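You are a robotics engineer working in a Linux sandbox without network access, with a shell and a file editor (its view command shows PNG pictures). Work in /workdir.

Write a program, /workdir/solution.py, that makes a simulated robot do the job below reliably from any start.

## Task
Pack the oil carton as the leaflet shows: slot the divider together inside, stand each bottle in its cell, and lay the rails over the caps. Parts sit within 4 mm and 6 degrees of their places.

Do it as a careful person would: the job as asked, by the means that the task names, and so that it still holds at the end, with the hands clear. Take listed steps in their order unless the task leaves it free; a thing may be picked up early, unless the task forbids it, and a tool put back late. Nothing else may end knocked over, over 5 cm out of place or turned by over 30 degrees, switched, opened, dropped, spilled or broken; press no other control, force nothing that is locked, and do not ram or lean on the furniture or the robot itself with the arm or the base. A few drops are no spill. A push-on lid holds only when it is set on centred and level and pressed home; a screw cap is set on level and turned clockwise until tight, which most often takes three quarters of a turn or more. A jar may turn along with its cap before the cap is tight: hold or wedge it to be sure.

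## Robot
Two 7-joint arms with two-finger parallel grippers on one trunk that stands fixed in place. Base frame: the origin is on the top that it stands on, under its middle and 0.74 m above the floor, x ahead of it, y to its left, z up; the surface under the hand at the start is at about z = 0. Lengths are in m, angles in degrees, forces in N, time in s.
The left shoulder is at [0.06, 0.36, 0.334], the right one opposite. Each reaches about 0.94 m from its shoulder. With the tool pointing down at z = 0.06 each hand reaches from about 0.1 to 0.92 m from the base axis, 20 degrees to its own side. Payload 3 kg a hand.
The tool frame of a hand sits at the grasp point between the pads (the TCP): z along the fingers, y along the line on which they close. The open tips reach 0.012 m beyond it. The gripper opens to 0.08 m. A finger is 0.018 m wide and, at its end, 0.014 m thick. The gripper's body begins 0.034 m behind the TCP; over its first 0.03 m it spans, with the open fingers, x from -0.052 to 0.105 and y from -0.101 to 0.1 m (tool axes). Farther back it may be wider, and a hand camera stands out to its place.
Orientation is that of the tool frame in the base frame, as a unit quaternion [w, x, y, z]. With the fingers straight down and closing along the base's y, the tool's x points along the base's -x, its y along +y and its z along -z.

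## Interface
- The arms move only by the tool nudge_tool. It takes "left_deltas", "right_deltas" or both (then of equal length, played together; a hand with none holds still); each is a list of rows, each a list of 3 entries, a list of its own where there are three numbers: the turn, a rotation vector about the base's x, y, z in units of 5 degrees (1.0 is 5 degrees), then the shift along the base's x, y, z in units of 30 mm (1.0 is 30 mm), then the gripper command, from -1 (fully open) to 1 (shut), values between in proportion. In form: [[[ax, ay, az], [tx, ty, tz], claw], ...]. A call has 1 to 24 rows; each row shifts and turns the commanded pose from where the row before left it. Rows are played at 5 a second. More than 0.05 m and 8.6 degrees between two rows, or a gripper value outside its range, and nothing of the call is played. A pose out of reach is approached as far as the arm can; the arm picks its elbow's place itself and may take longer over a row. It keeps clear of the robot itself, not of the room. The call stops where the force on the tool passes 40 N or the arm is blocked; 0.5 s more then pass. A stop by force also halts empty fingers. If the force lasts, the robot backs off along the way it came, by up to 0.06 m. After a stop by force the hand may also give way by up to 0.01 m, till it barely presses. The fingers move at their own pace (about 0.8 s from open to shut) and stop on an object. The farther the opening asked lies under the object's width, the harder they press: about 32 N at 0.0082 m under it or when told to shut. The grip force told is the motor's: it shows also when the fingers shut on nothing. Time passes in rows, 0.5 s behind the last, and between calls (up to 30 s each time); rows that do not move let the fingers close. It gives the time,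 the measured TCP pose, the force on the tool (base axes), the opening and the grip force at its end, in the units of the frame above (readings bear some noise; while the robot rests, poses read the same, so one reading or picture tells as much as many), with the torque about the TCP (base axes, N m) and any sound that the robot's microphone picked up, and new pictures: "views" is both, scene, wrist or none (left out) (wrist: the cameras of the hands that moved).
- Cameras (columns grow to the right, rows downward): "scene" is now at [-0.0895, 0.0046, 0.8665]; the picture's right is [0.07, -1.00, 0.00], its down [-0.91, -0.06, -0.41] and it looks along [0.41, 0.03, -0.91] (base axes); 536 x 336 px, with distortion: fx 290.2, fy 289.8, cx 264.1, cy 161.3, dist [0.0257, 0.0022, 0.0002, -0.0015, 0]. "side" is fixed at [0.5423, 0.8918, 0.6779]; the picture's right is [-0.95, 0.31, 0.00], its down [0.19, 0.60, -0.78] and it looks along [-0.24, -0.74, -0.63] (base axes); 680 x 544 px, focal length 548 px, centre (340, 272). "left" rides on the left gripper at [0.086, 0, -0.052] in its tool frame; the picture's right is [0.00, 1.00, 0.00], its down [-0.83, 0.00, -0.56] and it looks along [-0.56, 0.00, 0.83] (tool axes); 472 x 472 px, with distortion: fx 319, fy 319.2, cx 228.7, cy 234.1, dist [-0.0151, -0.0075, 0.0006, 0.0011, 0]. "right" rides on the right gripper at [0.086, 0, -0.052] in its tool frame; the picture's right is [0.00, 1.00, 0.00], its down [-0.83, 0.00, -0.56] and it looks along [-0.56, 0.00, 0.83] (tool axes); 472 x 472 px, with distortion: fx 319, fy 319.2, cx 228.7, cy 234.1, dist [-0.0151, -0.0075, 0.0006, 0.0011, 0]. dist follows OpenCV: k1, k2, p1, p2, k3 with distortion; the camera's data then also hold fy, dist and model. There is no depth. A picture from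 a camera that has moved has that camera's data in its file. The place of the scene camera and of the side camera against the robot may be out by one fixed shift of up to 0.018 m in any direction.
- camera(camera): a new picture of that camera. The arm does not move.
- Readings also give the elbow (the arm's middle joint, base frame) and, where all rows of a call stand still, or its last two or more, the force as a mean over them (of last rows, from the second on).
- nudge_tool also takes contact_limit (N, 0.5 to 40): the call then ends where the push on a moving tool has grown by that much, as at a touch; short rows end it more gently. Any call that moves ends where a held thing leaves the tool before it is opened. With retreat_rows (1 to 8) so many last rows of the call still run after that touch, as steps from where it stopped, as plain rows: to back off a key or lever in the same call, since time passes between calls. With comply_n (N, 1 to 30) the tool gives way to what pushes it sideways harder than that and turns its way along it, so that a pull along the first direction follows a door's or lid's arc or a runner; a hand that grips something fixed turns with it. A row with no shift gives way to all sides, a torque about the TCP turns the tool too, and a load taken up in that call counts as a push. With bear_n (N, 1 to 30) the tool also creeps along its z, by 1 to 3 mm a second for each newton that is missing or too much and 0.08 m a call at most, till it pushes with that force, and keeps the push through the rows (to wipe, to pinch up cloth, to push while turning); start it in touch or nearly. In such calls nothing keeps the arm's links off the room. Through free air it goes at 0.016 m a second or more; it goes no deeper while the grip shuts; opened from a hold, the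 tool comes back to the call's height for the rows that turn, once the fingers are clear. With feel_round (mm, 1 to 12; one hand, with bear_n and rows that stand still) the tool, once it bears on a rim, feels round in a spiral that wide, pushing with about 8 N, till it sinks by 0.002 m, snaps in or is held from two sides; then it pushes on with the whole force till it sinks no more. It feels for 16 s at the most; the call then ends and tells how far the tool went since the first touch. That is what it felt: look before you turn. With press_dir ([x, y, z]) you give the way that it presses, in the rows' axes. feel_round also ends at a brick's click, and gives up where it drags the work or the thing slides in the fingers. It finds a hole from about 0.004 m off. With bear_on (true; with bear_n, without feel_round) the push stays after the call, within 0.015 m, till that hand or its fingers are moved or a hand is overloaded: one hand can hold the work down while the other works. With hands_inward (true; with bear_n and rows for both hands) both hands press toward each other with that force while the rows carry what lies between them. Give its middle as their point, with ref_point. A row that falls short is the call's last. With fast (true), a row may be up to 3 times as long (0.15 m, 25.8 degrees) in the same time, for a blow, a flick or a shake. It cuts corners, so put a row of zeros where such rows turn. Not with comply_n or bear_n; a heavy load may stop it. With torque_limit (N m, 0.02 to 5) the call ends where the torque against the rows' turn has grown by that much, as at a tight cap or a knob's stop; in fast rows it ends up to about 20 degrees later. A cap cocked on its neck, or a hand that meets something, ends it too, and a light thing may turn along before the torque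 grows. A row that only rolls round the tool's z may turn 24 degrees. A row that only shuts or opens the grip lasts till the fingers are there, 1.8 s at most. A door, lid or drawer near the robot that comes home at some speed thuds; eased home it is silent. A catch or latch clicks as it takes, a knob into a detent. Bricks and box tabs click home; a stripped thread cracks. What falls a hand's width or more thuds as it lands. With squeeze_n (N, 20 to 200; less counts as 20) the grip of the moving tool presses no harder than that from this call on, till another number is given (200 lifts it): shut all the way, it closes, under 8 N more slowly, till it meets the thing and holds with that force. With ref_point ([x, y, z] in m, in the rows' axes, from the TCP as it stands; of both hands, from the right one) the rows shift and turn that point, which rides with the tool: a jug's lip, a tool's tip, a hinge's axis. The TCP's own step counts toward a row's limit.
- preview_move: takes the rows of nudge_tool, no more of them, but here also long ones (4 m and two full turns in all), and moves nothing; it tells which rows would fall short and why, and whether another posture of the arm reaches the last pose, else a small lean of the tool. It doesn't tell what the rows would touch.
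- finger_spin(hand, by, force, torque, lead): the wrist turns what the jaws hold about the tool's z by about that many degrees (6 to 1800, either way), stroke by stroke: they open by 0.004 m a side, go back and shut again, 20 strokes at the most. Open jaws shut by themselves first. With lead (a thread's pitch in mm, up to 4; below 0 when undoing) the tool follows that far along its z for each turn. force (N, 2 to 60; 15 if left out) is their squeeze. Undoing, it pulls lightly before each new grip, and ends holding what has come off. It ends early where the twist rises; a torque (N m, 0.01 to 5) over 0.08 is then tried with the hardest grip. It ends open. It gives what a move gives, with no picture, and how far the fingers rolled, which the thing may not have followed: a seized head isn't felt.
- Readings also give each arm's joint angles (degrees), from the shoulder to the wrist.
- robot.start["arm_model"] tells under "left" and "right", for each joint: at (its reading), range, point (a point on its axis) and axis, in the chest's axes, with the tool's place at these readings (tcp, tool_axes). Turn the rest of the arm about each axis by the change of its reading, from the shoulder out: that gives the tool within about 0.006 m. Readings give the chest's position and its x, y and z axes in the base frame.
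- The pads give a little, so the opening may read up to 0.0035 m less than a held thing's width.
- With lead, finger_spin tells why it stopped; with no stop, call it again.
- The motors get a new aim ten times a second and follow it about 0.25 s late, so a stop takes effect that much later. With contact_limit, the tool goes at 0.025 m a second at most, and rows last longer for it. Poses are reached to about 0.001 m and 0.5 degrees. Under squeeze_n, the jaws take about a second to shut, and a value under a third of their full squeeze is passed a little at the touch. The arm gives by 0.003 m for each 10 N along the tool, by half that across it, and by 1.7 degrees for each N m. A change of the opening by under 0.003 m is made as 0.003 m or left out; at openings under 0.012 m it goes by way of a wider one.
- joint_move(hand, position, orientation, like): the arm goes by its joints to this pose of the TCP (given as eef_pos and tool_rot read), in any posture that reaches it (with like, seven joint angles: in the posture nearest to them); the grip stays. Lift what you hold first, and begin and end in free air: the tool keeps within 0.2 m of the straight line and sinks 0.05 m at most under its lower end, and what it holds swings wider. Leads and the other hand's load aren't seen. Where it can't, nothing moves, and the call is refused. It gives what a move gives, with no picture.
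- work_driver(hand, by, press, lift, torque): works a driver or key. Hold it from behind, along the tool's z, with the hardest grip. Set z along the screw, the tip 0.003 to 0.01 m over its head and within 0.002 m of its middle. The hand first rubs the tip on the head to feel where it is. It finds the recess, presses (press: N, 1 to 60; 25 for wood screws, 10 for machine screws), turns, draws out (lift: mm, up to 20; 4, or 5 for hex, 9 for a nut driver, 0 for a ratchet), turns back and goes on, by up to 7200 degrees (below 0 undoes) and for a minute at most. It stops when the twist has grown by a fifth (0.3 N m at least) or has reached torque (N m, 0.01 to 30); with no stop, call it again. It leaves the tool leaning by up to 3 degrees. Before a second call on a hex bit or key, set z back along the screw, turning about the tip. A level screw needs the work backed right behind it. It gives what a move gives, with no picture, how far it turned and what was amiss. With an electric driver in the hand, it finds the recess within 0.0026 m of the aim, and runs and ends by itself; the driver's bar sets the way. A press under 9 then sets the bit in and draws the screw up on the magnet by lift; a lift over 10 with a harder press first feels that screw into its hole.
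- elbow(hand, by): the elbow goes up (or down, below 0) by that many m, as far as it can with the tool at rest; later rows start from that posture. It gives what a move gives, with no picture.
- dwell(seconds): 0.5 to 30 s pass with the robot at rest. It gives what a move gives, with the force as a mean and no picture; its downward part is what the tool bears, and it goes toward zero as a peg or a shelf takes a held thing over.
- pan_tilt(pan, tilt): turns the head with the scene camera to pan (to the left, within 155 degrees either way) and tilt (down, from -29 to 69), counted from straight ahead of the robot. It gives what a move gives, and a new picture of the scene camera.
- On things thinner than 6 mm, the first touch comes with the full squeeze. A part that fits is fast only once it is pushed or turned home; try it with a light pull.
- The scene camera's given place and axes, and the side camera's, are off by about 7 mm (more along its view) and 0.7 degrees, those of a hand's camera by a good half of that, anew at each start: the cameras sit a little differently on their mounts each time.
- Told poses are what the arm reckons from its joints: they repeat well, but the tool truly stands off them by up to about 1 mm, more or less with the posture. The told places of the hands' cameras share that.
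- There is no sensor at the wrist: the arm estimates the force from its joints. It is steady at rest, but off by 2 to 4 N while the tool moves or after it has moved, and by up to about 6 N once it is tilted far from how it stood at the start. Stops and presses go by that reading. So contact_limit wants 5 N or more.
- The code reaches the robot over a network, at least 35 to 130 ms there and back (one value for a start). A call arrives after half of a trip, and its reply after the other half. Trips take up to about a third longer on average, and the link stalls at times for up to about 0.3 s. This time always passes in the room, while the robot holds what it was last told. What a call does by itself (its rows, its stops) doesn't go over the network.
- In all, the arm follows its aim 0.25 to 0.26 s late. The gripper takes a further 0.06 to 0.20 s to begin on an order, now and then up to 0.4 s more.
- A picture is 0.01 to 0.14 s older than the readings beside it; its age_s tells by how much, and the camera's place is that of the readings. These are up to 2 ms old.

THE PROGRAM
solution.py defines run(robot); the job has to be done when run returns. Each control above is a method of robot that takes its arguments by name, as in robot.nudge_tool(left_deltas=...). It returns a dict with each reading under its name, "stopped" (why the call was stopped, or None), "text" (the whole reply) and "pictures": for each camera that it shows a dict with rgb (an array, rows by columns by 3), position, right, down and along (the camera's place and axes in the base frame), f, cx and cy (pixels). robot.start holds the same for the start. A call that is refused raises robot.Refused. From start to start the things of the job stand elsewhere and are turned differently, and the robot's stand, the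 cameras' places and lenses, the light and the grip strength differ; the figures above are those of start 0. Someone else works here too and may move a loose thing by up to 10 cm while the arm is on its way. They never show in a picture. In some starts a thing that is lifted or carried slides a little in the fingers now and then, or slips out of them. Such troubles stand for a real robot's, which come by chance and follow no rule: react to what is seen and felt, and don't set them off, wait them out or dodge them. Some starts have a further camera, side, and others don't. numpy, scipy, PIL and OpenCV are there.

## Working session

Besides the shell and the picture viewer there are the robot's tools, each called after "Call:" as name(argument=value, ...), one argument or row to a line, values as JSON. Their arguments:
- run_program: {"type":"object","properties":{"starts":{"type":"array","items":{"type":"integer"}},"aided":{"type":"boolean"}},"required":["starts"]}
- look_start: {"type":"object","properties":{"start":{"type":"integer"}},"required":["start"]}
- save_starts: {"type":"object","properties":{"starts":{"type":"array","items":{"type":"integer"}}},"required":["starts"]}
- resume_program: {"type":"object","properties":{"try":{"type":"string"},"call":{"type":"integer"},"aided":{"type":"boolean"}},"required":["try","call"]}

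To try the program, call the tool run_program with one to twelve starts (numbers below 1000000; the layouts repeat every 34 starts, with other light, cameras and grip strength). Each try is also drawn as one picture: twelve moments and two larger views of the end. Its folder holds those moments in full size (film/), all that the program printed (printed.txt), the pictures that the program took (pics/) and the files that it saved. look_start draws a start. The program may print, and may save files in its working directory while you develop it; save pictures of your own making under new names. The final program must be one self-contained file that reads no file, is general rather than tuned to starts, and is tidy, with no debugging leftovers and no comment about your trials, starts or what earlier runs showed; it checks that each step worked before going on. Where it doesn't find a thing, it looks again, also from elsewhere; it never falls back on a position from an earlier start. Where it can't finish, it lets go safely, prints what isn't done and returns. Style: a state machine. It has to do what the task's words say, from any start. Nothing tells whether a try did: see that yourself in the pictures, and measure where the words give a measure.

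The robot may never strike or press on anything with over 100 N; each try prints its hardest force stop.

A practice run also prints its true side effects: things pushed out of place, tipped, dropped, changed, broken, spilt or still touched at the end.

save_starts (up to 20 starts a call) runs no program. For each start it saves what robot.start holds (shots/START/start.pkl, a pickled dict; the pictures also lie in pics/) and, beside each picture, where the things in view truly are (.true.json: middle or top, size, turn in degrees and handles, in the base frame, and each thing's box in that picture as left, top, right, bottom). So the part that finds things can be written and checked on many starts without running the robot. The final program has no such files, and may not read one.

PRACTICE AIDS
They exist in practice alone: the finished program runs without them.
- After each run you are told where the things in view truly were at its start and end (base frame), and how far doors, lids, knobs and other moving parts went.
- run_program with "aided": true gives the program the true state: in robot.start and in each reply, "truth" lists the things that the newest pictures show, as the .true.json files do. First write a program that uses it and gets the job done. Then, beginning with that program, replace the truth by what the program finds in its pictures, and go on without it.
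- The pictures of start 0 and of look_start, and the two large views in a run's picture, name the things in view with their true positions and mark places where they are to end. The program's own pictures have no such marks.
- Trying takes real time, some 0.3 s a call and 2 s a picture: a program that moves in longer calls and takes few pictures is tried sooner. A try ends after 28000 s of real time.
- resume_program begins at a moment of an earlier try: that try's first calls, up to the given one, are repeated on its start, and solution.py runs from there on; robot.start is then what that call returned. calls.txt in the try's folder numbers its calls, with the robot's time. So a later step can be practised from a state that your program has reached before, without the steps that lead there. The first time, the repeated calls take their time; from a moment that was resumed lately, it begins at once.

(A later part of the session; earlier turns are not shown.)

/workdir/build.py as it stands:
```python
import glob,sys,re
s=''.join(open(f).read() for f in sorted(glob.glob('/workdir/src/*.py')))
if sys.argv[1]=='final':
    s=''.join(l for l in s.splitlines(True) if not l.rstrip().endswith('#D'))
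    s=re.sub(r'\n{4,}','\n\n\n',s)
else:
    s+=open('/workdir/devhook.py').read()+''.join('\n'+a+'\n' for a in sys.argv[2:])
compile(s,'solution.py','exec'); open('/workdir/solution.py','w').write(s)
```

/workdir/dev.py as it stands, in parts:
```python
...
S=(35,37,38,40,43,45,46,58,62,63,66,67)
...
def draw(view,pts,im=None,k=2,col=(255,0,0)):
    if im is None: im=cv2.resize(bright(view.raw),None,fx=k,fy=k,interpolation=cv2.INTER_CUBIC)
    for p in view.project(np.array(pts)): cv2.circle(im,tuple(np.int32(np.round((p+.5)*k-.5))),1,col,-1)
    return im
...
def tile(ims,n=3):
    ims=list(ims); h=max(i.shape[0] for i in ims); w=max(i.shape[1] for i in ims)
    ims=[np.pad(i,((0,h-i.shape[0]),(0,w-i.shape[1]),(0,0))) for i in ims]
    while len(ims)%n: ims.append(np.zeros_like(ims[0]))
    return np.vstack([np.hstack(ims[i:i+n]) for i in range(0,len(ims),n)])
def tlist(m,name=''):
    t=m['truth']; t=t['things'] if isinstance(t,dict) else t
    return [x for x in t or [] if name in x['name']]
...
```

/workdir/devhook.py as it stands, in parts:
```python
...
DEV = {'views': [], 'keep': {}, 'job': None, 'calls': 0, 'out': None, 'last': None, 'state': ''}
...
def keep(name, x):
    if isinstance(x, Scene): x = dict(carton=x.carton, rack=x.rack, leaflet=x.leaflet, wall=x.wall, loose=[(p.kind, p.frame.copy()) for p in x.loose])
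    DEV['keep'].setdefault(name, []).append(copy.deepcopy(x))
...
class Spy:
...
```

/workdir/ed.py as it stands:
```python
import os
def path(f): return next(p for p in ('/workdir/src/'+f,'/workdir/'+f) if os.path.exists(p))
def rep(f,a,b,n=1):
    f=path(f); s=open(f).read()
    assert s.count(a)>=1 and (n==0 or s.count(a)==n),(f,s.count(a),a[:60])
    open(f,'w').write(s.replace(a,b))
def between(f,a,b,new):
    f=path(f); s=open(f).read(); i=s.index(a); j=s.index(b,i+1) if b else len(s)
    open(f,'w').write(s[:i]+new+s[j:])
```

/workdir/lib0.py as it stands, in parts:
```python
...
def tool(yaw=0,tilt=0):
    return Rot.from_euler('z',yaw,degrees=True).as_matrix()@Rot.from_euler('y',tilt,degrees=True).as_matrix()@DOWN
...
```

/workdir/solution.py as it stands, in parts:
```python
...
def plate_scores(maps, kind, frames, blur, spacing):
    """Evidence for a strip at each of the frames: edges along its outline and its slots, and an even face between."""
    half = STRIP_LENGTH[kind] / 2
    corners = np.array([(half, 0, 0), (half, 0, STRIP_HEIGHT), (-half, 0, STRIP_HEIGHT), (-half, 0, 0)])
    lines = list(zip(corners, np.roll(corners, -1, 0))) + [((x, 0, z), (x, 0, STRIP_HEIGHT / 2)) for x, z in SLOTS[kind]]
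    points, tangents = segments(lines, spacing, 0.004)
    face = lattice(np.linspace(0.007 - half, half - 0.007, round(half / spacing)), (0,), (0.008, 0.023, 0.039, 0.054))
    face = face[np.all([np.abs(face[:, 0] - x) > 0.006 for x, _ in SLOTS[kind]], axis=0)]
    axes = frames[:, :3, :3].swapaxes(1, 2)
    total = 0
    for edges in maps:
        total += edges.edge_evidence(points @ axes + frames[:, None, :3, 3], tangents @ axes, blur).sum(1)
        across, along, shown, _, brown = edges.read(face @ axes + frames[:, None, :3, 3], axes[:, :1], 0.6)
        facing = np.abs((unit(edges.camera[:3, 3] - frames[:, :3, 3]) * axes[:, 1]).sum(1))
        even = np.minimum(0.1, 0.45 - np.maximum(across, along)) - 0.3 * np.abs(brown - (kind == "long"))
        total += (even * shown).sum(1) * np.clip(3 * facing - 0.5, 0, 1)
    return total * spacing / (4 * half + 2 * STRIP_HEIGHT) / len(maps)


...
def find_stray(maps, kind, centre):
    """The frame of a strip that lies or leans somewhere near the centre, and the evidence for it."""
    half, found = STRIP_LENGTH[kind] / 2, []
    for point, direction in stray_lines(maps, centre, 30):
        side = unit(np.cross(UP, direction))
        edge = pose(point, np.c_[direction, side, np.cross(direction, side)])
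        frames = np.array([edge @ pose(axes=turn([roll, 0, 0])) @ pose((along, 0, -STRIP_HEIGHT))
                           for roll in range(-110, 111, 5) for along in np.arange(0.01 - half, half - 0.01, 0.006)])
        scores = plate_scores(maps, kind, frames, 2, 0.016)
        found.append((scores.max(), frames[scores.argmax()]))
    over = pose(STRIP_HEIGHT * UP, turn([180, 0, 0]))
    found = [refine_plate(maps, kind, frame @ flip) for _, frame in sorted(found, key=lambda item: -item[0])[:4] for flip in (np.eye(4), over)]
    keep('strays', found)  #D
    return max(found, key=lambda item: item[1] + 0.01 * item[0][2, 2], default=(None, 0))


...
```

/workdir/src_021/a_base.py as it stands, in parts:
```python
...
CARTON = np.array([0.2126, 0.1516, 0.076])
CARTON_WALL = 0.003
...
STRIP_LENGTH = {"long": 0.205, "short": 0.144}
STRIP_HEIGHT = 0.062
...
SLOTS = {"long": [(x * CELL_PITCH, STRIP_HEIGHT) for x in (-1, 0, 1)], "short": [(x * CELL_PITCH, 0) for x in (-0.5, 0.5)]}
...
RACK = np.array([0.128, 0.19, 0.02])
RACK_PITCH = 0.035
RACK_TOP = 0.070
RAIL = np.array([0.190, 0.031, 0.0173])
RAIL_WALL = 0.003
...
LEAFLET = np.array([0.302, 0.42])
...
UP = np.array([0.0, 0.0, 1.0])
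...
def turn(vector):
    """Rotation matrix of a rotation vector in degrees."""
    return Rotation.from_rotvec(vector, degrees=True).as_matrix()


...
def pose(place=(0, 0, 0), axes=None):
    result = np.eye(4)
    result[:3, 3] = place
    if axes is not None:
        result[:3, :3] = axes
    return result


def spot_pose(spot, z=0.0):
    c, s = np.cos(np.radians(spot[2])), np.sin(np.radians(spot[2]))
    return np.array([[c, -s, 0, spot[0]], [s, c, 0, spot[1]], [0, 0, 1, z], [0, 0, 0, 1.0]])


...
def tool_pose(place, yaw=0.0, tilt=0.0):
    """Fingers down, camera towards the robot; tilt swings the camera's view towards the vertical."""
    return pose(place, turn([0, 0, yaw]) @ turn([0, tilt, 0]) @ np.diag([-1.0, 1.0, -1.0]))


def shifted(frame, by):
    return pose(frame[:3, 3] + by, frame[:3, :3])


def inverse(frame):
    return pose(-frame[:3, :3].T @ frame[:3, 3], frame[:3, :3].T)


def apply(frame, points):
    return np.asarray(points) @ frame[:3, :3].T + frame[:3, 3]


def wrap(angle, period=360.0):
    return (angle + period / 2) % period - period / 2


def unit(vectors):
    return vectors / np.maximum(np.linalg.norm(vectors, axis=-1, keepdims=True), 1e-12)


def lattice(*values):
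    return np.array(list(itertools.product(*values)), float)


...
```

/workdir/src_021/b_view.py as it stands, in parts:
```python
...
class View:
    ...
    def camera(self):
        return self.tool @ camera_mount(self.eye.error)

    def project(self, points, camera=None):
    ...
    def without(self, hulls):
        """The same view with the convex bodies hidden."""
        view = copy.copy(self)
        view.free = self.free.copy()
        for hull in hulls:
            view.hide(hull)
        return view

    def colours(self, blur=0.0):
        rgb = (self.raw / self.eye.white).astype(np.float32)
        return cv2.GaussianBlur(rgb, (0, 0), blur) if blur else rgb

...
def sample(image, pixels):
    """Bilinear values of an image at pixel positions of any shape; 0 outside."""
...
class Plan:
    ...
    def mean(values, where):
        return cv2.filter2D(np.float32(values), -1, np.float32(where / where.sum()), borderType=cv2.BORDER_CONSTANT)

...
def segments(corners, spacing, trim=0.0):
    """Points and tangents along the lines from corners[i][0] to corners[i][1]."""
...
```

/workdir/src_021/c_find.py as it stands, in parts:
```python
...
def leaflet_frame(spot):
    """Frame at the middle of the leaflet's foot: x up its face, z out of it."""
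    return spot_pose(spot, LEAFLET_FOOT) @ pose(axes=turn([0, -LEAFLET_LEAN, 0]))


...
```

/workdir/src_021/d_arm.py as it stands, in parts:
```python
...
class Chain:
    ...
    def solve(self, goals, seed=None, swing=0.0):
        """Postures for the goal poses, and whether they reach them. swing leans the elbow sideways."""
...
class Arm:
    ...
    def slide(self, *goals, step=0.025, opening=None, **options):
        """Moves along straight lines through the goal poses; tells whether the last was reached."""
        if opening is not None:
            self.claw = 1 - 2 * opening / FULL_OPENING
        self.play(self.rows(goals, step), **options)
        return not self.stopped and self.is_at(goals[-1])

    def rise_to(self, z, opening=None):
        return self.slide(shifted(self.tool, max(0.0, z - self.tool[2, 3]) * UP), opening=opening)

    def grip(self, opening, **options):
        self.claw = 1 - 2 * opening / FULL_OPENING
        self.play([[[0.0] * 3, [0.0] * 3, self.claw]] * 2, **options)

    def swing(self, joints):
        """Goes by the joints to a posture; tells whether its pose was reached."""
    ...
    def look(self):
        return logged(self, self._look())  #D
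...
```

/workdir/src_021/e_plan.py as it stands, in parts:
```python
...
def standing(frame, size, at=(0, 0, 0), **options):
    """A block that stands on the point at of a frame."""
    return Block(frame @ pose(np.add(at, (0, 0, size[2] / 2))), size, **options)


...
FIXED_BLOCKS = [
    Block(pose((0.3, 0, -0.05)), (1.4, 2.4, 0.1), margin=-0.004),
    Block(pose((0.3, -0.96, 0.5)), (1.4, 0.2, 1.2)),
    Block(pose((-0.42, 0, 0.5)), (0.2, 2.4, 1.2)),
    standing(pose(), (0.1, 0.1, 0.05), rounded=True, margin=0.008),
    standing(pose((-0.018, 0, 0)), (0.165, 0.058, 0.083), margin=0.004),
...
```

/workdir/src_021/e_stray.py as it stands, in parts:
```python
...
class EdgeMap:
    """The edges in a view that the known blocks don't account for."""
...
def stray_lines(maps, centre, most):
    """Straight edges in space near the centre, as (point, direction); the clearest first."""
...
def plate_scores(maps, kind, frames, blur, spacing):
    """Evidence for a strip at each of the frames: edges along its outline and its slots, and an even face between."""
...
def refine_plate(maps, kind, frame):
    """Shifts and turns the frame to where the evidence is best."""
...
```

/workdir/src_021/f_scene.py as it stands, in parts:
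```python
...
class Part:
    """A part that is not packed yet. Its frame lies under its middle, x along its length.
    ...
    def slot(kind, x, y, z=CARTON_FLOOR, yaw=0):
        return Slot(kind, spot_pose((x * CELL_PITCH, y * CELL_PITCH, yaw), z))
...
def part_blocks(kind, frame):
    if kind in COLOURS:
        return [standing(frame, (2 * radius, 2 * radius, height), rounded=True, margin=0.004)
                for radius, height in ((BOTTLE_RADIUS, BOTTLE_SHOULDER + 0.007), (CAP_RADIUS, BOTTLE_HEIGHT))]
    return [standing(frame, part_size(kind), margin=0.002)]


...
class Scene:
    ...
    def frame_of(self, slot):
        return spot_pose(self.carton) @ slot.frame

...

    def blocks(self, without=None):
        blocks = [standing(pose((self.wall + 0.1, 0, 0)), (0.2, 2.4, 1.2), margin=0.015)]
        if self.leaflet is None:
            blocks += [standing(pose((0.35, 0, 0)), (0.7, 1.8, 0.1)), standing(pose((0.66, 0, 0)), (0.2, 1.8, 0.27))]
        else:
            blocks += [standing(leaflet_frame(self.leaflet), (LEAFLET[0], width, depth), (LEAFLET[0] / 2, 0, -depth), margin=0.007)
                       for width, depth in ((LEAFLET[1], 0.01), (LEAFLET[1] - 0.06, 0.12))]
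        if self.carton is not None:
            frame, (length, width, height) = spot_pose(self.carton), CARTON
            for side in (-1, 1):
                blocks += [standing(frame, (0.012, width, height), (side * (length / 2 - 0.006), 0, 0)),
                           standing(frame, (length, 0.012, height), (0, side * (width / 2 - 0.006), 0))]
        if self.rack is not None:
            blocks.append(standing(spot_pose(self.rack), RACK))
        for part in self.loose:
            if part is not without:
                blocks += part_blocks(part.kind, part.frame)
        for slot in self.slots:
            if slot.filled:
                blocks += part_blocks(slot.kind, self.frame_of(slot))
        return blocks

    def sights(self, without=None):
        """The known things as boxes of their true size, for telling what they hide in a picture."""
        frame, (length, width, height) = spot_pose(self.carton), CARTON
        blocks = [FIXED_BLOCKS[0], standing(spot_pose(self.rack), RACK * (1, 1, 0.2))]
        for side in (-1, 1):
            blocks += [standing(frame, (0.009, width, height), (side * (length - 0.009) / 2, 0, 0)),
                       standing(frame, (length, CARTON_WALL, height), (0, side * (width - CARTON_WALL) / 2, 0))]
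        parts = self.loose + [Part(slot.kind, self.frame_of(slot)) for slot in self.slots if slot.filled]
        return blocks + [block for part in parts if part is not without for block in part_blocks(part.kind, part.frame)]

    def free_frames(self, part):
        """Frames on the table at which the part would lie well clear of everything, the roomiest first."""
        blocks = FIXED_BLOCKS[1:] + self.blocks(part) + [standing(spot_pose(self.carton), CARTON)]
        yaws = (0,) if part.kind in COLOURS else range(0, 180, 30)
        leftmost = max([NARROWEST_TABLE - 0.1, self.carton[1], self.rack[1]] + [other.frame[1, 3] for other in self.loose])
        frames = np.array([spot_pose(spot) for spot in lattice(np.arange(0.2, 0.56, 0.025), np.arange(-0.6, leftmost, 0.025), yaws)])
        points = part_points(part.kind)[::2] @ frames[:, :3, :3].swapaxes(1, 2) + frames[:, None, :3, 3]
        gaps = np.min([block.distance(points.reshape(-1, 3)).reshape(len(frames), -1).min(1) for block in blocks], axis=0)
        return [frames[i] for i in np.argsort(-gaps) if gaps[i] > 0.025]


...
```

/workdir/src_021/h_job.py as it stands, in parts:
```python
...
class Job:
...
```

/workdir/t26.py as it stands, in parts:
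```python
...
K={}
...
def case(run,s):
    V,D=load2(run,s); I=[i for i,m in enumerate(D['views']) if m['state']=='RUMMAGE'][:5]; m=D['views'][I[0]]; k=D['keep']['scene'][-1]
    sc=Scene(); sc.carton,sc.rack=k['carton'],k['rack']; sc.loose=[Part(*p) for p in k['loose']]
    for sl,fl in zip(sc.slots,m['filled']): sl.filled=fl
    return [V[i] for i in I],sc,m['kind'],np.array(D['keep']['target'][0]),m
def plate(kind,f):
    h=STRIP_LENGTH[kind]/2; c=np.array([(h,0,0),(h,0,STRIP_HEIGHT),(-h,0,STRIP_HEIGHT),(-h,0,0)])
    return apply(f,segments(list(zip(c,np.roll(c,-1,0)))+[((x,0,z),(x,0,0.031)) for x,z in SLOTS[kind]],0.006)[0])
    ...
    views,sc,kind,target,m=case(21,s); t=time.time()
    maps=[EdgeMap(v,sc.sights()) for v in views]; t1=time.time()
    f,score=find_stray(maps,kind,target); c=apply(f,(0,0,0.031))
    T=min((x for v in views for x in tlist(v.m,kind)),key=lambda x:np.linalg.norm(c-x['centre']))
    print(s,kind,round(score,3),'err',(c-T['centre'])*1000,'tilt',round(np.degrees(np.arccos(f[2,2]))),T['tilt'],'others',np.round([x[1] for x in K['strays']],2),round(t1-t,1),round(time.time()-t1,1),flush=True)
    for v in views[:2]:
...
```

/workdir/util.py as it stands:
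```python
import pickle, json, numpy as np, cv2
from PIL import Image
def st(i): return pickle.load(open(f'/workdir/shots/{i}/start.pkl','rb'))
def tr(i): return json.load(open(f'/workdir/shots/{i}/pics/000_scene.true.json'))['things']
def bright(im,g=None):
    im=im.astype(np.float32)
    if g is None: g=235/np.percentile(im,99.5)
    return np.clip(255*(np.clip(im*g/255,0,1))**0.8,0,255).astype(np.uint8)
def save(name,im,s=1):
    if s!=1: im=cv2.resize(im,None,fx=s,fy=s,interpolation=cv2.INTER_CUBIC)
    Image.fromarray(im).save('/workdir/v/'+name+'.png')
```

```bash
cd /workdir && python - <<'E'
from dev import *
m=st(28)['arm_model']
open('probe2.py','w').write('''
ARM_MODEL = %r
def dev_run(robot):
    DEV['out'] = out = open('out.txt', 'w'); spy = Spy(robot); print(list(robot.start), file=out)
    spy.start = {'arm_model': ARM_MODEL, **robot.start}
    DEV['job'] = job = Job(spy); L, R = job.arms
    job.scene.leaflet = np.array([0.52, -0.1, 0]); job.scene.wall = 0.75
    def jm(arm, goal): q, ok = arm.chain.solve(goal[None]); return arm.swing(q[0])
    def strips(): L.look(); return [t for t in DEV['last']['truth'] if 'strip' in t['name'] and t['tilt'] > 5]
    jm(L, tool_pose((0.4, 0.37, 0.25), 0, 30))
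    t = strips()[0]; print(t)
    yaw = wrap(t['yaw'], 180); c = np.array(t['centre']); f = spot_pose((*c[:2], yaw))
    goal = f @ tool_pose((-0.05, 0, 0.02), 0, 0)
    jm(L, shifted(goal, 0.1 * UP)); L.slide(goal, opening=0.074); L.look()
    L.slide(shifted(goal, -0.015 * UP), step=0.002, contact_limit=5); print('touch', L.tool[:3, 3], DEV['last']['left_ft_force'])
    L.slide(shifted(L.tool, 0.0005 * UP))
    for ask in (0.066, 0.063, 0.060):
        L.grip(ask, squeeze_n=20); print(ask, L.opening, DEV['last']['left_grasp_force'])
    L.look(); L.slide(shifted(L.tool, 0.12 * UP)); print('up', L.opening, DEV['last']['left_grasp_force'], strips())
    L.slide(pose(L.tool[:3, 3] + 0.1 * UP, L.tool[:3, :3] @ turn([50, 0, 0]))); print('rolled', L.opening, DEV['last']['left_grasp_force'], strips())
    spy.dwell(seconds=10); print('dwelt', strips())
    L.slide(shifted(goal, 0.1 * UP), shifted(goal, -0.004 * UP)); L.grip(0.074); L.rise_to(0.2); print(strips())
'''%m)
E
python build.py dev "$(cat probe2.py)"
```

```text
(no output)
```

Call:
resume_program(
  try="019_start198",
  call=175,
  aided=true,
)

```text
start 198: the program ran to its end; ended at 287 s after 21 calls; force stops 0; side effects: none; picture: runs/023_start198/film.png
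truly, at the start (base frame, m): oil carton middle [0.308, -0.181, 0.038], turned -92.0 degrees; short strip middle [0.287, -0.024, 0.039], turned 180.0 degrees; short strip middle [0.287, 0.011, 0.039], turned 180.0 degrees; short strip middle [0.287, 0.046, 0.039], turned 180.0 degrees; long strip middle [0.287, 0.081, 0.039], turned 180.0 degrees; long strip middle [0.287, 0.116, 0.039], turned 180.0 degrees; blue oil bottle middle [0.443, -0.173, 0.048], turned -174.0 degrees; green oil bottle middle [0.224, -0.35, 0.048], turned 43.0 degrees; green oil bottle middle [0.391, -0.448, 0.048], turned -39.0 degrees; blue oil bottle middle [0.426, -0.253, 0.048], turned 89.0 degrees; orange oil bottle middle [0.156, -0.49, 0.048], turned -135.0 degrees; orange oil bottle middle [0.235, -0.466, 0.048], turned -148.0 degrees; orange oil bottle middle [0.566, -0.423, 0.048], turned 105.0 degrees; orange oil bottle middle [0.543, -0.592, 0.048], turned -142.0 degrees; blue oil bottle middle [0.402, -0.355, 0.048], turned 56.0 degrees; green oil bottle middle [0.432, -0.018, 0.048], turned -158.0 degrees
truly, at the end (base frame, m): oil carton middle [0.308, -0.181, 0.038], turned -92.0 degrees; short strip middle [0.308, -0.182, 0.037], turned 178.0 degrees; short strip middle [0.442, 0.37, 0.002], turned -165.0 degrees; short strip middle [0.287, 0.045, 0.039], turned -180.0 degrees; long strip middle [0.332, -0.183, 0.037], turned 88.0 degrees; long strip middle [0.283, -0.18, 0.037], turned 88.0 degrees; blue oil bottle middle [0.443, -0.173, 0.048], turned -174.0 degrees; green oil bottle middle [0.224, -0.35, 0.048], turned 43.0 degrees; green oil bottle middle [0.391, -0.448, 0.048], turned -39.0 degrees; blue oil bottle middle [0.426, -0.253, 0.048], turned 89.0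 degrees; orange oil bottle middle [0.156, -0.49, 0.048], turned -135.0 degrees; orange oil bottle middle [0.235, -0.466, 0.048], turned -148.0 degrees; orange oil bottle middle [0.566, -0.423, 0.048], turned 105.0 degrees; orange oil bottle middle [0.543, -0.592, 0.048], turned -142.0 degrees; blue oil bottle middle [0.402, -0.355, 0.048], turned 56.0 degrees; green oil bottle middle [0.432, -0.018, 0.048], turned -158.0 degrees
{'name': 'short strip', 'centre': [0.443, 0.371, 0.002], 'size': [0.144, 0.003, 0.062], 'yaw': -165.0, 'tilt': 90, 'foot_top_z': [0.0, 0.003]}
touch [0.39 0.36 0.01] [1.8, 0.6, 0.1]
0.066 0.0656 0.1
0.063 0.0626 0.1
0.06 0.0617 4.3
up 0.0617 4.4 [{'name': 'short strip', 'centre': [0.443, 0.371, 0.122], 'size': [0.144, 0.003, 0.062], 'yaw': -165.0, 'tilt': 90, 'foot_top_z': [0.121, 0.124]}]
rolled 0.0617 4.5 [{'name': 'short strip', 'centre': [0.446, 0.363, 0.226], 'size': [0.144, 0.003, 0.062], 'yaw': -166.0, 'tilt': 40, 'foot_top_z': [0.201, 0.251]}]
dwelt [{'name': 'short strip', 'centre': [0.446, 0.363, 0.226], 'size': [0.144, 0.003, 0.062], 'yaw': -166.0, 'tilt': 40, 'foot_top_z': [0.201, 0.251]}]
[{'name': 'short strip', 'centre': [0.442, 0.37, 0.002], 'size': [0.144, 0.003, 0.062], 'yaw': -165.0, 'tilt': 90, 'foot_top_z': [0.0, 0.003]}]
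```

```bash
cd /workdir && export OMP_NUM_THREADS=1
head -c 600 runs/023_start198/out.txt | head -1 | cut -c1-420; python - <<'E'
from t26 import *
ims=[]
for s in (48,50,52):
    views,sc,kind,target,m=case(21,s)
    T=[x for v in views for x in tlist(v.m,kind) if x['tilt']>2][:1]; print(s,T)
    for v in views[:4]:
        c=v.project(np.array(T[0]['centre'])); x,y=np.clip(np.int32(c),110,472-110)
        ims.append(cv2.resize(bright(v.raw)[y-110:y+110,x-110:x+110],(280,280),interpolation=cv2.INTER_CUBIC))
save('a',tile(ims,4))
E
```

```text
['stopped', 'text', 'time', 'left_eef_pos', 'left_tool_rot', 'left_ft_force', 'left_ft_torque', 'left_opening', 'left_grasp_force', 'left_joint angles', 'left_elbow', 'right_eef_pos', 'right_tool_rot', 'right_ft_force', 'right_ft_torque', 'right_opening', 'right_grasp_force', 'right_joint angles', 'right_elbow', 'chest position', 'chest axes', 'taken', 'truth', 'pictures', 'arm_model']
48 [{'name': 'short strip', 'centre': [0.31, 0.295, 0.049], 'size': [0.144, 0.003, 0.062], 'yaw': 169.0, 'tilt': 29, 'foot_top_z': [0.0, 0.097]}]
50 [{'name': 'long strip', 'centre': [0.342, 0.304, 0.055], 'size': [0.205, 0.003, 0.062], 'yaw': 177.0, 'tilt': 5, 'foot_top_z': [0.024, 0.086]}]
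52 [{'name': 'short strip', 'centre': [0.333, 0.207, 0.023], 'size': [0.144, 0.003, 0.062], 'yaw': 179.0, 'tilt': 117, 'foot_top_z': [0.0, 0.047]}]
```

View /workdir/v/a.png

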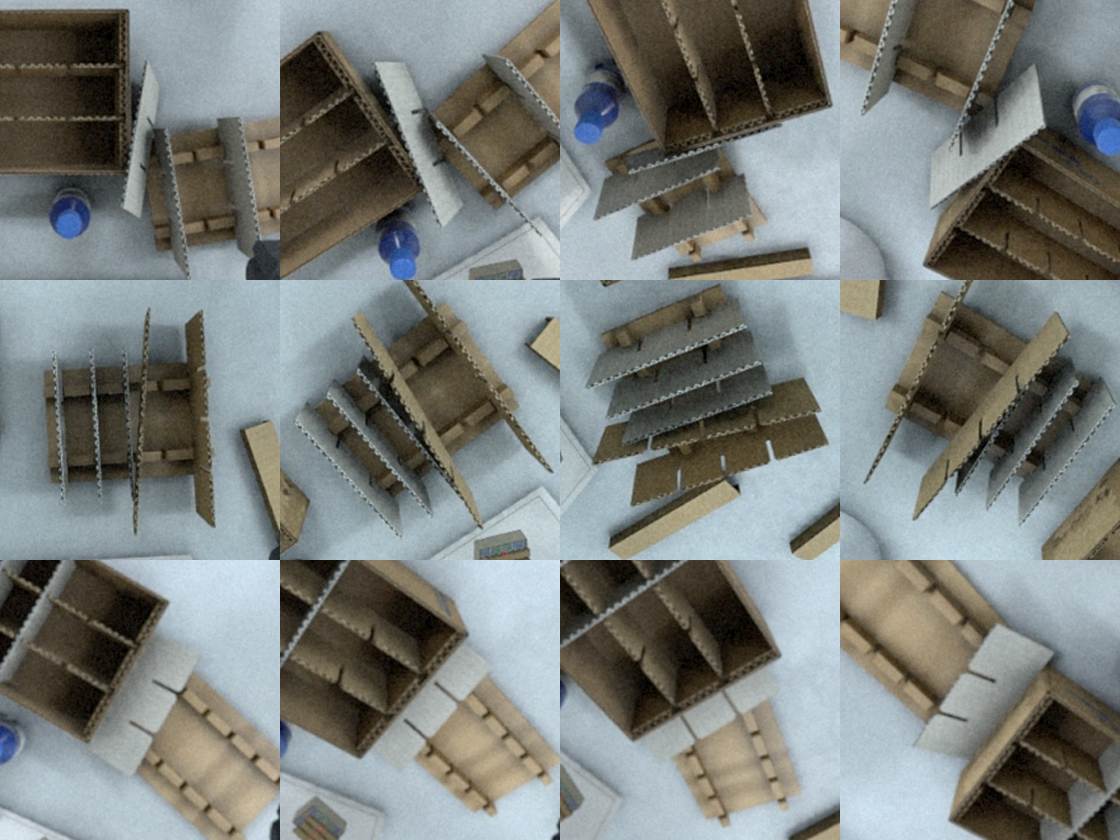

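```bash
cd /workdir && export OMP_NUM_THREADS=1; cat > p.py <<'E'
from ed import *
rep('f_scene.py','''        blocks = [FIXED_BLOCKS[0], standing(spot_pose(self.rack), RACK * (1, 1, 0.2))]
        for side in (-1, 1):
            blocks += [standing(frame, (0.009''','''        blocks = [FIXED_BLOCKS[0], standing(spot_pose(self.rack), RACK * (1, 1, 0.2))]
        for side in (-1, 1):
            blocks += [standing(spot_pose(self.rack), RACK * (0.1, 1, 1), (side * RACK_BARS, 0, 0)),
                       standing(frame, (0.009''')
rep('a_base.py','''RACK_TOP = 0.070
''','''RACK_BARS = 0.038
RACK_TOP = 0.070
''')
E
python p.py; cat > t27.py <<'E'
from t26 import *
def truth_frames(T):
    # candidates: yaw of the length axis, pitch, roll with the told tilt
    out=[]
    for pitch in np.arange(-40,41,2.0):
        c=np.cos(np.radians(T['tilt']))/np.cos(np.radians(pitch))
        if abs(c)>1.002: continue
        for sg in (-1,1):
            R=turn([0,0,T['yaw']])@turn([0,pitch,0])@turn([sg*np.degrees(np.arccos(np.clip(c,-1,1))),0,0])
            h=np.abs(R[2])@np.array(T['size'])
            if abs(h-np.diff(T['foot_top_z'])[0])<0.006: out.append(pose(T['centre'],R)@pose((0,0,-0.031)))
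    return np.array(out)
if __name__=='__main__':
  ims=[]
  for s in (50,52):
    views,sc,kind,target,m=case(21,s); maps=[EdgeMap(v,sc.sights()) for v in views]
    T=[x for v in views for x in tlist(v.m,kind) if x['tilt']>2][0]
    F=truth_frames(T); S=plate_scores(maps,kind,F,2,0.007); f,score=refine_plate(maps,kind,F[S.argmax()]); print(s,len(F),S.max(),score,[round(float(plate_scores([e],kind,f[None],0.6,0.007)[0]),2) for e in maps])
    L=stray_lines(maps,target,60); h=STRIP_LENGTH[kind]/2
    for z in (0,0.062):
        p=apply(f,(0,0,z)); print([(i,round(np.linalg.norm(np.cross(q-p,f[:3,0]))*1000,1),round(np.degrees(np.arccos(min(1,abs(d@f[:3,0])))),1)) for i,(q,d) in enumerate(L) if np.linalg.norm(np.cross(q-p,f[:3,0]))<0.012 and abs(d@f[:3,0])>0.97])
    for v,e in list(zip(views,maps))[:2]:
        c=v.project(np.array(T['centre'])); x,y=np.clip(np.int32(c),110,472-110)
        im=bright(v.raw).copy(); im[e.layers[2][...,4]<0.5,2]=255
        ims.append(draw(v,plate(kind,f),im=cv2.resize(im,None,fx=1.5,fy=1.5),k=1.5)[int(1.5*(y-110)):int(1.5*(y+110)),int(1.5*(x-110)):int(1.5*(x+110))])
  save('a',tile(ims,4))
E
python t27.py
```

```text
50 2 0.2011192335366955 0.22858155793245646 [0.22, 0.22, 0.16, 0.26, 0.28]
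[]
[]
52 8 0.14794826473238817 0.18104080069628392 [0.17, 0.12, 0.11, 0.26, 0.24]
[(11, np.float64(0.8), np.float64(3.1)), (12, np.float64(1.4), np.float64(3.4))]
[]
```

View /workdir/v/a.png

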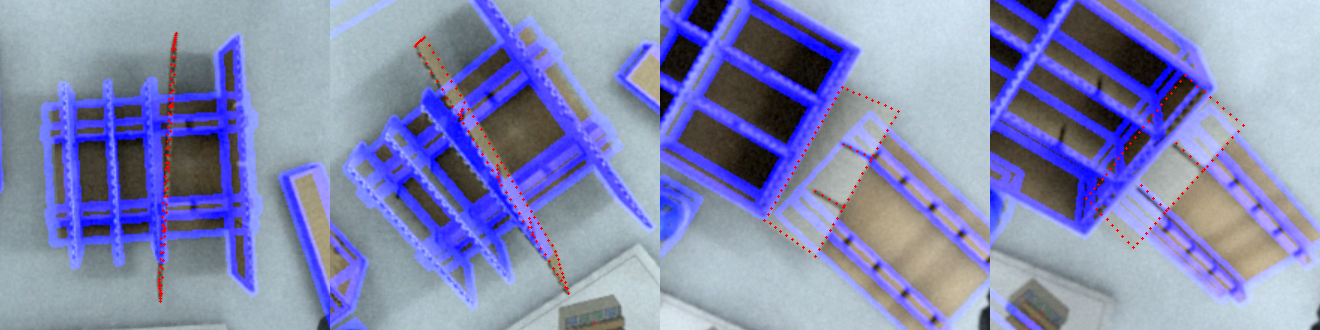

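```bash
cd /workdir && export OMP_NUM_THREADS=1; cat > src/e_stray.py <<'E'


# ---------------------------------------------------------------- finding a strip that has come to lie anyhow

class EdgeMap:
    """The edges in a view, and which of them the known blocks hide or account for."""

    def __init__(self, view, blocks):
        self.view, self.camera = view, view.camera
        rows, columns = np.indices(view.raw.shape[:2], np.float32)[:, ::2, ::2]
        rays = unit(np.dstack([(np.dstack([columns, rows]) - view.centre) / view.focal, np.ones_like(rows)]))
        depths = np.array([block.depths(self.camera, rays) for block in blocks])
        known = cv2.morphologyEx(np.uint8(depths.argmin(0)), cv2.MORPH_GRADIENT, np.ones((3, 3))) > 0
        depth, novel = (cv2.resize(np.float32(image), view.raw.shape[1::-1], interpolation=cv2.INTER_NEAREST)
                        for image in (depths.min(0), 1 - 0.7 * known))
        slopes = np.stack(np.gradient(np.log(view.colours(0.9) + 0.2), axis=(1, 0)))
        tensor = np.dstack([(slopes[i] * slopes[j]).mean(-1) for i, j in ((0, 0), (0, 1), (1, 1))])
        self.layers = {blur: np.dstack([cv2.GaussianBlur(tensor, (0, 0), blur), depth * view.free, novel, view.brown()])
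                       for blur in (SHARP, SOFT)}

    def read(self, points, tangents, blur):
        """At the points: the edge strength across and along the tangents, and whether they show, are novel and are brown."""
        pixels = self.view.project(points, self.camera)
        u, v = np.moveaxis(unit(self.view.project(points + 0.001 * tangents, self.camera) - pixels), -1, 0)
        xx, xy, yy, depth, novel, brown = np.moveaxis(sample(self.layers[blur], pixels), -1, 0)
        along = u * u * xx + 2 * u * v * xy + v * v * yy
        across, along = (np.sqrt(np.maximum(energy, 0)) for energy in (xx + yy - along, along))
        shown = np.linalg.norm(points - self.camera[:3, 3], axis=-1) < depth + 0.004
        return across / (across + 0.02), along / (along + 0.02), shown, novel, brown

    def edge_evidence(self, points, tangents, blur):
        across, along, shown, novel, _ = self.read(points, tangents, blur)
        evidence = across - 0.4 * along - 0.3
        return shown * np.minimum(evidence, novel * evidence)

    def straight_edges(self):
        """Rays through the two ends of each straight edge in the picture."""
        for tint, scale in itertools.product(((0.33, 0.33, 0.33), (0, 0, 1)), (0.6, 0.3)):
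            grey = np.uint8(np.clip(100 * np.log(self.view.colours() @ np.float32(tint) + 0.2) + 160, 0, 255))
            lines = cv2.createLineSegmentDetector(scale=scale, quant=1.0).detect(grey)[0]
            for ends in () if lines is None else lines.reshape(-1, 2, 2):
                if np.linalg.norm(ends[1] - ends[0]) > 22:
                    yield np.c_[(ends - self.view.centre) / self.view.focal, (1, 1)] @ self.camera[:3, :3].T


SHARP, SOFT = 0.6, 2


def stray_lines(maps, centre, reach, most):
    """Straight edges in space within reach of the centre, as (point, direction); the clearest first."""
    heights, found = lattice(*[np.arange(0.002, 0.14, 0.004)] * 2), []
    for source in maps:
        eye = source.camera[:3, 3]
        for rays in source.straight_edges():
            a, b = (eye + (z[:, None] - eye[2]) / ray[2] * ray for z, ray in zip(heights.T, rays))
            length, off = np.linalg.norm(b - a, axis=1), np.linalg.norm((a + b)[:, :2] / 2 - centre[:2], axis=1)
            fitting = (length > 0.025) & (length < 0.22) & (np.abs(b - a)[:, 2] < 0.7 * length) & (off < reach)
            if fitting.any():
                a, b, length = a[fitting, None], b[fitting, None], length[fitting]
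                points = a + np.linspace(0, 1, 8)[:, None] * (b - a)
                scores = sum(edges.edge_evidence(points, unit(b - a), SHARP).mean(1) for edges in maps)
                i = scores.argmax()
                found.append((scores[i] * np.sqrt(min(length[i], 0.1)), (a + b)[i, 0] / 2, unit(b - a)[i, 0]))
    lines = []
    for _, point, direction in sorted(found, key=lambda item: -item[0]):
        if not any(abs(direction @ d) > 0.998 and np.linalg.norm(np.cross(point - p, d)) < 0.004 for p, d in lines):
            lines.append((point, direction))
    return lines[:most]


def plate_scores(maps, kind, frames, blur, spacing=0.007):
    """Evidence for a strip at each of the frames: edges along its outline and its slots, and an even face between."""
    half = STRIP_LENGTH[kind] / 2
    corners = np.array([(half, 0, 0), (half, 0, STRIP_HEIGHT), (-half, 0, STRIP_HEIGHT), (-half, 0, 0)])
    lines = list(zip(corners, np.roll(corners, -1, 0))) + [((x, 0, z), (x, 0, STRIP_HEIGHT / 2)) for x, z in SLOTS[kind]]
    points, tangents = segments(lines, spacing, 0.004)
    face = lattice(np.linspace(0.007 - half, half - 0.007, round(half / spacing)), (0,), (0.008, 0.023, 0.039, 0.054))
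    face = face[np.all([np.abs(face[:, 0] - x) > 0.006 for x, _ in SLOTS[kind]], axis=0)]
    axes, origins = frames[:, :3, :3].swapaxes(1, 2), frames[:, None, :3, 3]
    total = 0
    for edges in maps:
        total += edges.edge_evidence(points @ axes + origins, tangents @ axes, blur).sum(1)
        across, along, shown, _, brown = edges.read(face @ axes + origins, axes[:, :1], SHARP)
        facing = np.abs((unit(edges.camera[:3, 3] - origins[:, 0]) * axes[:, 1]).sum(1))
        even = np.minimum(0.1, 0.45 - np.maximum(across, along)) - 0.3 * np.abs(brown - (kind == "long"))
        total += (even * shown).sum(1) * np.clip(3 * facing - 0.5, 0, 1)
    sunk = np.maximum(0, -0.002 - (corners @ axes + origins)[..., 2].min(1))
    return total * spacing / (4 * half + 2 * STRIP_HEIGHT) / len(maps) - 10 * sunk


def refine_plate(maps, kind, frame):
    """Shifts and turns a strip's frame to where the evidence is best; gives that frame and the evidence."""
    moves = np.vstack([np.zeros(6), np.random.default_rng(0).normal(size=(150, 6))]) * (1, 1, 1, 1500, 600, 600)
    middle = pose(STRIP_HEIGHT / 2 * UP)
    for size in np.geomspace(0.003, 0.0003, 12):
        steps = np.tile(np.eye(4), (len(moves), 1, 1))
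        steps[:, :3, :3], steps[:, :3, 3] = turn(size * moves[:, 3:]), size * moves[:, :3]
        frames = frame @ middle @ steps @ inverse(middle)
        scores = plate_scores(maps, kind, frames, SOFT if size > 0.0015 else SHARP)
        frame = frames[scores.argmax()]
    return frame, scores.max()


def find_stray(views, blocks, kind, centre, reach):
    """The frame of a strip that lies or leans within reach of the centre, and the evidence for it."""
    maps, half, found = [EdgeMap(view, blocks) for view in views], STRIP_LENGTH[kind] / 2, []
    placings = np.array([pose(axes=turn([roll, 0, 0])) @ pose((along, 0, -STRIP_HEIGHT))
                         for roll in range(-120, 121, 6) for along in np.arange(0.01 - half, half - 0.01, 0.006)])
    for point, direction in stray_lines(maps, centre, reach, 40):
        side = unit(np.cross(UP, direction))
        frames = pose(point, np.c_[direction, side, np.cross(direction, side)]) @ placings
        scores = plate_scores(maps, kind, frames, SOFT, 0.016)
        found.append((scores.max(), frames[scores.argmax()]))
    over = pose(STRIP_HEIGHT * UP, turn([180, 0, 0]))
    found = [refine_plate(maps, kind, frame @ flip)
             for _, frame in sorted(found, key=lambda item: -item[0])[:6] for flip in (np.eye(4), over)]
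    keep('strays', found)  #D
    return max(found, key=lambda item: item[1] + 0.01 * item[0][2, 2], default=(None, 0))
E
cat > p.py <<'E'
from ed import *
rep('t26.py','''maps=[EdgeMap(v,sc.sights()) for v in views]; t1=time.time()
    f,score=find_stray(maps,kind,target)''','''t1=time.time()
    f,score=find_stray(views,sc.sights(),kind,target,0.22)''')
rep('t26.py',"round(t1-t,1),","")
E
python p.py; (python t26.py a 34 36 39 41 42 44 & python t26.py b 47 48 49 50 51 52; wait)
```

```text
34 short 0.432 err [-0.41 -0.51  1.68] tilt 90 90 others [0.43 0.37 0.43 0.37 0.37 0.43 0.37 0.43 0.37 0.43 0.37 0.43] 15.2
47 short 0.225 err [ 185.68 -104.26   -2.83] tilt 14 0 others [0.19 0.22 0.19 0.15 0.15 0.17 0.14 0.15 0.13 0.1  0.22 0.2 ] 16.7
36 short 0.307 err [-0.03  1.99 -1.6 ] tilt 22 22 others [0.31 0.27 0.31 0.27 0.3  0.27 0.31 0.27 0.31 0.27 0.31 0.27] 15.6
48 short 0.268 err [-0.57  1.97  1.05] tilt 28 29 others [0.27 0.23 0.27 0.23 0.15 0.18 0.18 0.19 0.13 0.12 0.1  0.1 ] 16.3
39 short 0.248 err [ 1.02  1.21 -1.54] tilt 15 12 others [0.25 0.23 0.25 0.23 0.14 0.13 0.13 0.11 0.17 0.15 0.09 0.09] 15.5
49 long 0.483 err [-0.07  0.1  -0.59] tilt 90 90 others [0.48 0.4  0.48 0.4  0.48 0.4  0.48 0.4  0.48 0.4  0.4  0.48] 17.8
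41 long 0.25 err [-0.48 -0.39 -0.29] tilt 98 96 others [0.12 0.1  0.12 0.1  0.19 0.25 0.19 0.25 0.1  0.1  0.1  0.07] 18.3
50 long 0.148 err [208.82 -74.26  -1.22] tilt 31 5 others [0.13 0.1  0.13 0.09 0.15 0.12 0.13 0.12 0.12 0.09 0.13 0.12] 18.1
42 short 0.26 err [0.32 0.64 0.44] tilt 29 26 others [0.26 0.23 0.26 0.23 0.13 0.12 0.14 0.14 0.17 0.22 0.06 0.08] 15.9
51 short 0.305 err [ 0.54  1.09 -0.4 ] tilt 23 22 others [0.31 0.27 0.3  0.27 0.31 0.27 0.31 0.27 0.3  0.27 0.31 0.27] 16.3
52 short 0.12 err [218.42  -6.03  -6.7 ] tilt 23 0 others [0.1  0.12 0.1  0.12 0.1  0.12 0.12 0.1  0.11 0.08 0.1  0.1 ] 16.2
44 long 0.394 err [-0.43  1.39  0.18] tilt 96 96 others [0.33 0.39 0.33 0.39 0.12 0.11 0.33 0.39 0.12 0.1  0.1  0.08] 21.6
```

```bash
cd /workdir && export OMP_NUM_THREADS=1; cat > p.py <<'E'
from ed import *
rep('f_scene.py','''        blocks = [FIXED_BLOCKS[0], standing(spot_pose(self.rack), RACK * (1, 1, 0.2))]
''','''        blocks = FIXED_BLOCKS + [self.leaflet_block(LEAFLET[1], 0.01), standing(spot_pose(self.rack), RACK * (1, 1, 0.2))]
''')
rep('f_scene.py','''            blocks += [standing(leaflet_frame(self.leaflet), (LEAFLET[0], width, depth), (LEAFLET[0] / 2, 0, -depth), margin=0.007)
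                       for width, depth in ((LEAFLET[1], 0.01), (LEAFLET[1] - 0.06, 0.12))]
''','''            blocks += [self.leaflet_block(LEAFLET[1], 0.01), self.leaflet_block(LEAFLET[1] - 0.06, 0.12)]
''')
rep('f_scene.py','''    def blocks(self, without=None):''','''    def leaflet_block(self, width, depth):
        return standing(leaflet_frame(self.leaflet), (LEAFLET[0], width, depth), (LEAFLET[0] / 2, 0, -depth), margin=0.007)

    def blocks(self, without=None):''')
rep('t26.py',"sc.carton,sc.rack=k['carton'],k['rack'];","sc.carton,sc.rack,sc.leaflet,sc.wall=k['carton'],k['rack'],k['leaflet'],k['wall'];")
E
python p.py; cat > t28.py <<'E'
from t27 import *
ims=[]
for s in (50,52):
    views,sc,kind,target,m=case(21,s); maps=[EdgeMap(v,sc.sights()) for v in views]
    T=[x for v in views for x in tlist(v.m,kind) if x['tilt']>2][0]
    F=truth_frames(T); S=plate_scores(maps,kind,F,2,0.007); f,score=refine_plate(maps,kind,F[S.argmax()]); print(s,score)
    L=stray_lines(maps,target,0.22,400)
    for z in (0,0.062):
        p=apply(f,(0,0,z)); print([(i,round(float(np.linalg.norm(np.cross(q-p,f[:3,0])))*1000,1),round(float(np.degrees(np.arccos(min(1,abs(d@f[:3,0]))))),1)) for i,(q,d) in enumerate(L) if np.linalg.norm(np.cross(q-p,f[:3,0]))<0.008 and abs(d@f[:3,0])>0.97], 'true line', sum(e.edge_evidence(apply(f,[(x,0,z) for x in np.linspace(-.06,.06,16)]),f[:3,0],SHARP).mean() for e in maps))
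    print([round(float(sum(e.edge_evidence(q+np.linspace(-.015,.015,8)[:,None]*d,d,SHARP).mean() for e in maps)),1) for q,d in L[:40:3]])
    v=views[0]; im=bright(v.raw).copy()
    for q,d in L[:40]: cv2.line(im,*[tuple(np.int32(v.project(q+k*d))) for k in (-.02,.02)],(255,0,0),1)
    ims.append(im)
save('a',tile(ims,2))
E
python t28.py
```

```text
50 0.24660329130648306
[(63, 3.0, 0.3), (81, 1.1, 4.0), (82, 1.1, 7.4), (112, 5.1, 10.7), (119, 7.1, 5.7), (136, 5.1, 2.2), (152, 1.0, 7.9), (185, 1.2, 13.4), (196, 1.1, 11.0), (260, 1.0, 0.5), (331, 3.2, 9.2), (340, 4.9, 0.4), (382, 3.2, 10.1)] true line 0.9430543007129177
[(79, 5.2, 0.2), (84, 3.5, 4.6), (106, 3.2, 6.7), (127, 3.3, 8.5), (134, 1.3, 1.7), (148, 1.2, 0.1), (169, 6.7, 11.4), (181, 3.8, 10.8), (203, 5.3, 9.2), (213, 7.3, 10.0), (215, 5.4, 7.1), (244, 3.3, 6.8), (251, 3.9, 5.8), (259, 3.1, 9.7), (321, 5.0, 8.1), (351, 5.1, 6.9), (390, 3.9, 10.0), (395, 3.5, 11.5)] true line 0.949903672392995
[2.4, 1.8, 1.6, 1.5, 1.7, 1.7, 1.9, 1.7, 2.0, 1.8, 1.5, 1.6, 1.8, 1.8]
52 0.1853227777679392
[(15, 3.8, 2.0), (16, 1.5, 4.7), (24, 4.4, 3.1), (27, 5.6, 6.4), (58, 5.8, 10.3), (152, 5.7, 6.7), (154, 5.7, 4.8), (173, 3.9, 13.4), (220, 1.4, 4.6), (223, 5.5, 7.4)] true line 1.2115104785435689
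[] true line 0.3600411766259682
[2.1, 2.3, 2.1, 1.6, 1.9, 1.9, 1.5, 1.7, 1.5, 1.7, 1.7, 1.6, 1.6, 1.3]
```

View /workdir/v/a.png

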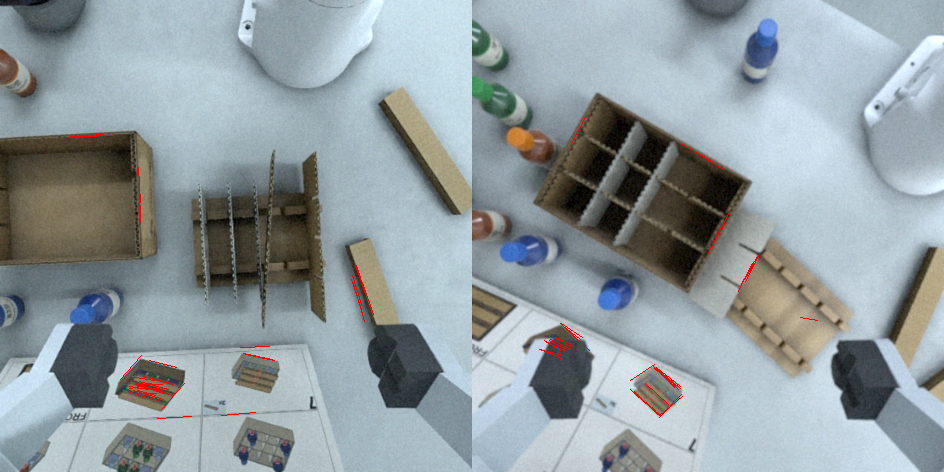

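```bash
cd /workdir && export OMP_NUM_THREADS=1; cat > p.py <<'E'
from ed import *
rep('f_scene.py','''FIXED_BLOCKS + [self.leaflet_block(LEAFLET[1], 0.01), standing(spot_pose(self.rack), RACK * (1, 1, 0.2))]''','''FIXED_BLOCKS + [standing(spot_pose(self.rack), RACK * (1, 1, 0.2))]''')
rep('f_scene.py','''            blocks += [self.leaflet_block(LEAFLET[1], 0.01), self.leaflet_block(LEAFLET[1] - 0.06, 0.12)]
''','''            blocks += [standing(leaflet_frame(self.leaflet), (LEAFLET[0], width, depth), (LEAFLET[0] / 2, 0, -depth), margin=0.007)
                       for width, depth in ((LEAFLET[1], 0.01), (LEAFLET[1] - 0.06, 0.12))]
''')
between('f_scene.py','''    def leaflet_block(''','''    def blocks(self, without=None):''','')
between('f_scene.py','''    def sights(self''','''    def free_frames(''','''    def sights(self):
        """The known things as boxes of their true size, for telling what they hide in a picture."""
        frame, (length, width, height) = spot_pose(self.carton), CARTON
        blocks = FIXED_BLOCKS + [standing(spot_pose(self.rack), RACK * (1, 1, 0.2))]
        for side in (-1, 1):
            blocks += [standing(spot_pose(self.rack), RACK * (0.1, 1, 1), (side * RACK_BARS, 0, 0)),
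                       standing(frame, (0.009, width, height), (side * (length - 0.009) / 2, 0, 0)),
                       standing(frame, (length, CARTON_WALL, height), (0, side * (width - CARTON_WALL) / 2, 0))]
        parts = self.loose + [Part(slot.kind, self.frame_of(slot)) for slot in self.slots if slot.filled]
        return blocks + [block for part in parts for block in part_blocks(part.kind, part.frame)]

    def edge_maps(self, views):
        leaflet = apply(leaflet_frame(self.leaflet), lattice((0, 1), (-0.5, 0.5), (0,)) * (*LEAFLET, 0))
        return [EdgeMap(view.without([leaflet]), self.sights()) for view in views]

''')
rep('e_stray.py','''def find_stray(views, blocks, kind, centre, reach):''','''def find_stray(maps, kind, centre, reach):''')
rep('e_stray.py','''    maps, half, found = [EdgeMap(view, blocks) for view in views], STRIP_LENGTH[kind] / 2, []''','''    half, found = STRIP_LENGTH[kind] / 2, []''')
rep('e_stray.py','''        depth, novel = (cv2.resize(np.float32(image), view.raw.shape[1::-1], interpolation=cv2.INTER_NEAREST)
                        for image in (depths.min(0), 1 - 0.7 * known))''','''        depth, self.novel = (cv2.resize(np.float32(image), view.raw.shape[1::-1], interpolation=cv2.INTER_NEAREST) * view.free
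                             for image in (depths.min(0), 1 - 0.7 * known))''')
rep('e_stray.py','''depth * view.free, novel, view.brown()''','''depth, self.novel, view.brown()''')
rep('e_stray.py','''Rays through the two ends of each straight edge in the picture.''','''Rays through the two ends of each novel straight edge in the picture.''')
rep('e_stray.py','''                if np.linalg.norm(ends[1] - ends[0]) > 22:''','''                if np.linalg.norm(ends[1] - ends[0]) > 22 and sample(self.novel, np.linspace(*ends, 12)).mean() > 0.6:''')
rep('e_stray.py','''reach, 40)''','''reach, 60)''')
rep('t26.py','''find_stray(views,sc.sights(),kind''','''find_stray(sc.edge_maps(views),kind''')
rep('t26.py','''np.round([x[1] for x in K['strays']],2)''','''round(max([x[1] for x in K['strays'] if np.linalg.norm(apply(x[0],(0,0,0.031))-c)>0.006],default=0),2)''')
E
python p.py; (python t26.py a 34 36 39 41 42 44 & python t26.py b 47 48 49 50 51 52; wait)
```

```text
34 short 0.432 err [-0.41 -0.51  1.68] tilt 90 90 others 0 11.1
47 short 0.169 err [12.59  1.47  0.17] tilt 3 0 others 0.15 12.2
36 short 0.307 err [-0.04  2.07 -1.37] tilt 22 22 others 0 11.9
48 short 0.268 err [0.15 2.14 0.27] tilt 28 29 others 0 12.3
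39 short 0.25 err [ 1.41  1.1  -2.08] tilt 14 12 others 0 13.3
49 long 0.482 err [ 0.03  0.03 -0.5 ] tilt 91 90 others 0 17.9
41 long 0.251 err [-0.39 -0.74 -0.46] tilt 99 96 others 0.1 16.8
50 long 0.243 err [ 0.02  0.24 -1.41] tilt 5 5 others 0 15.5
42 short 0.261 err [0.46 0.72 0.69] tilt 29 26 others 0 11.8
51 short 0.306 err [ 0.74  1.34 -0.74] tilt 23 22 others 0 12.9
44 long 0.392 err [-0.43  1.39  0.18] tilt 96 96 others 0 16.6
52 short 0.189 err [-0.61  0.42 -0.2 ] tilt 119 117 others 0.13 11.7
```

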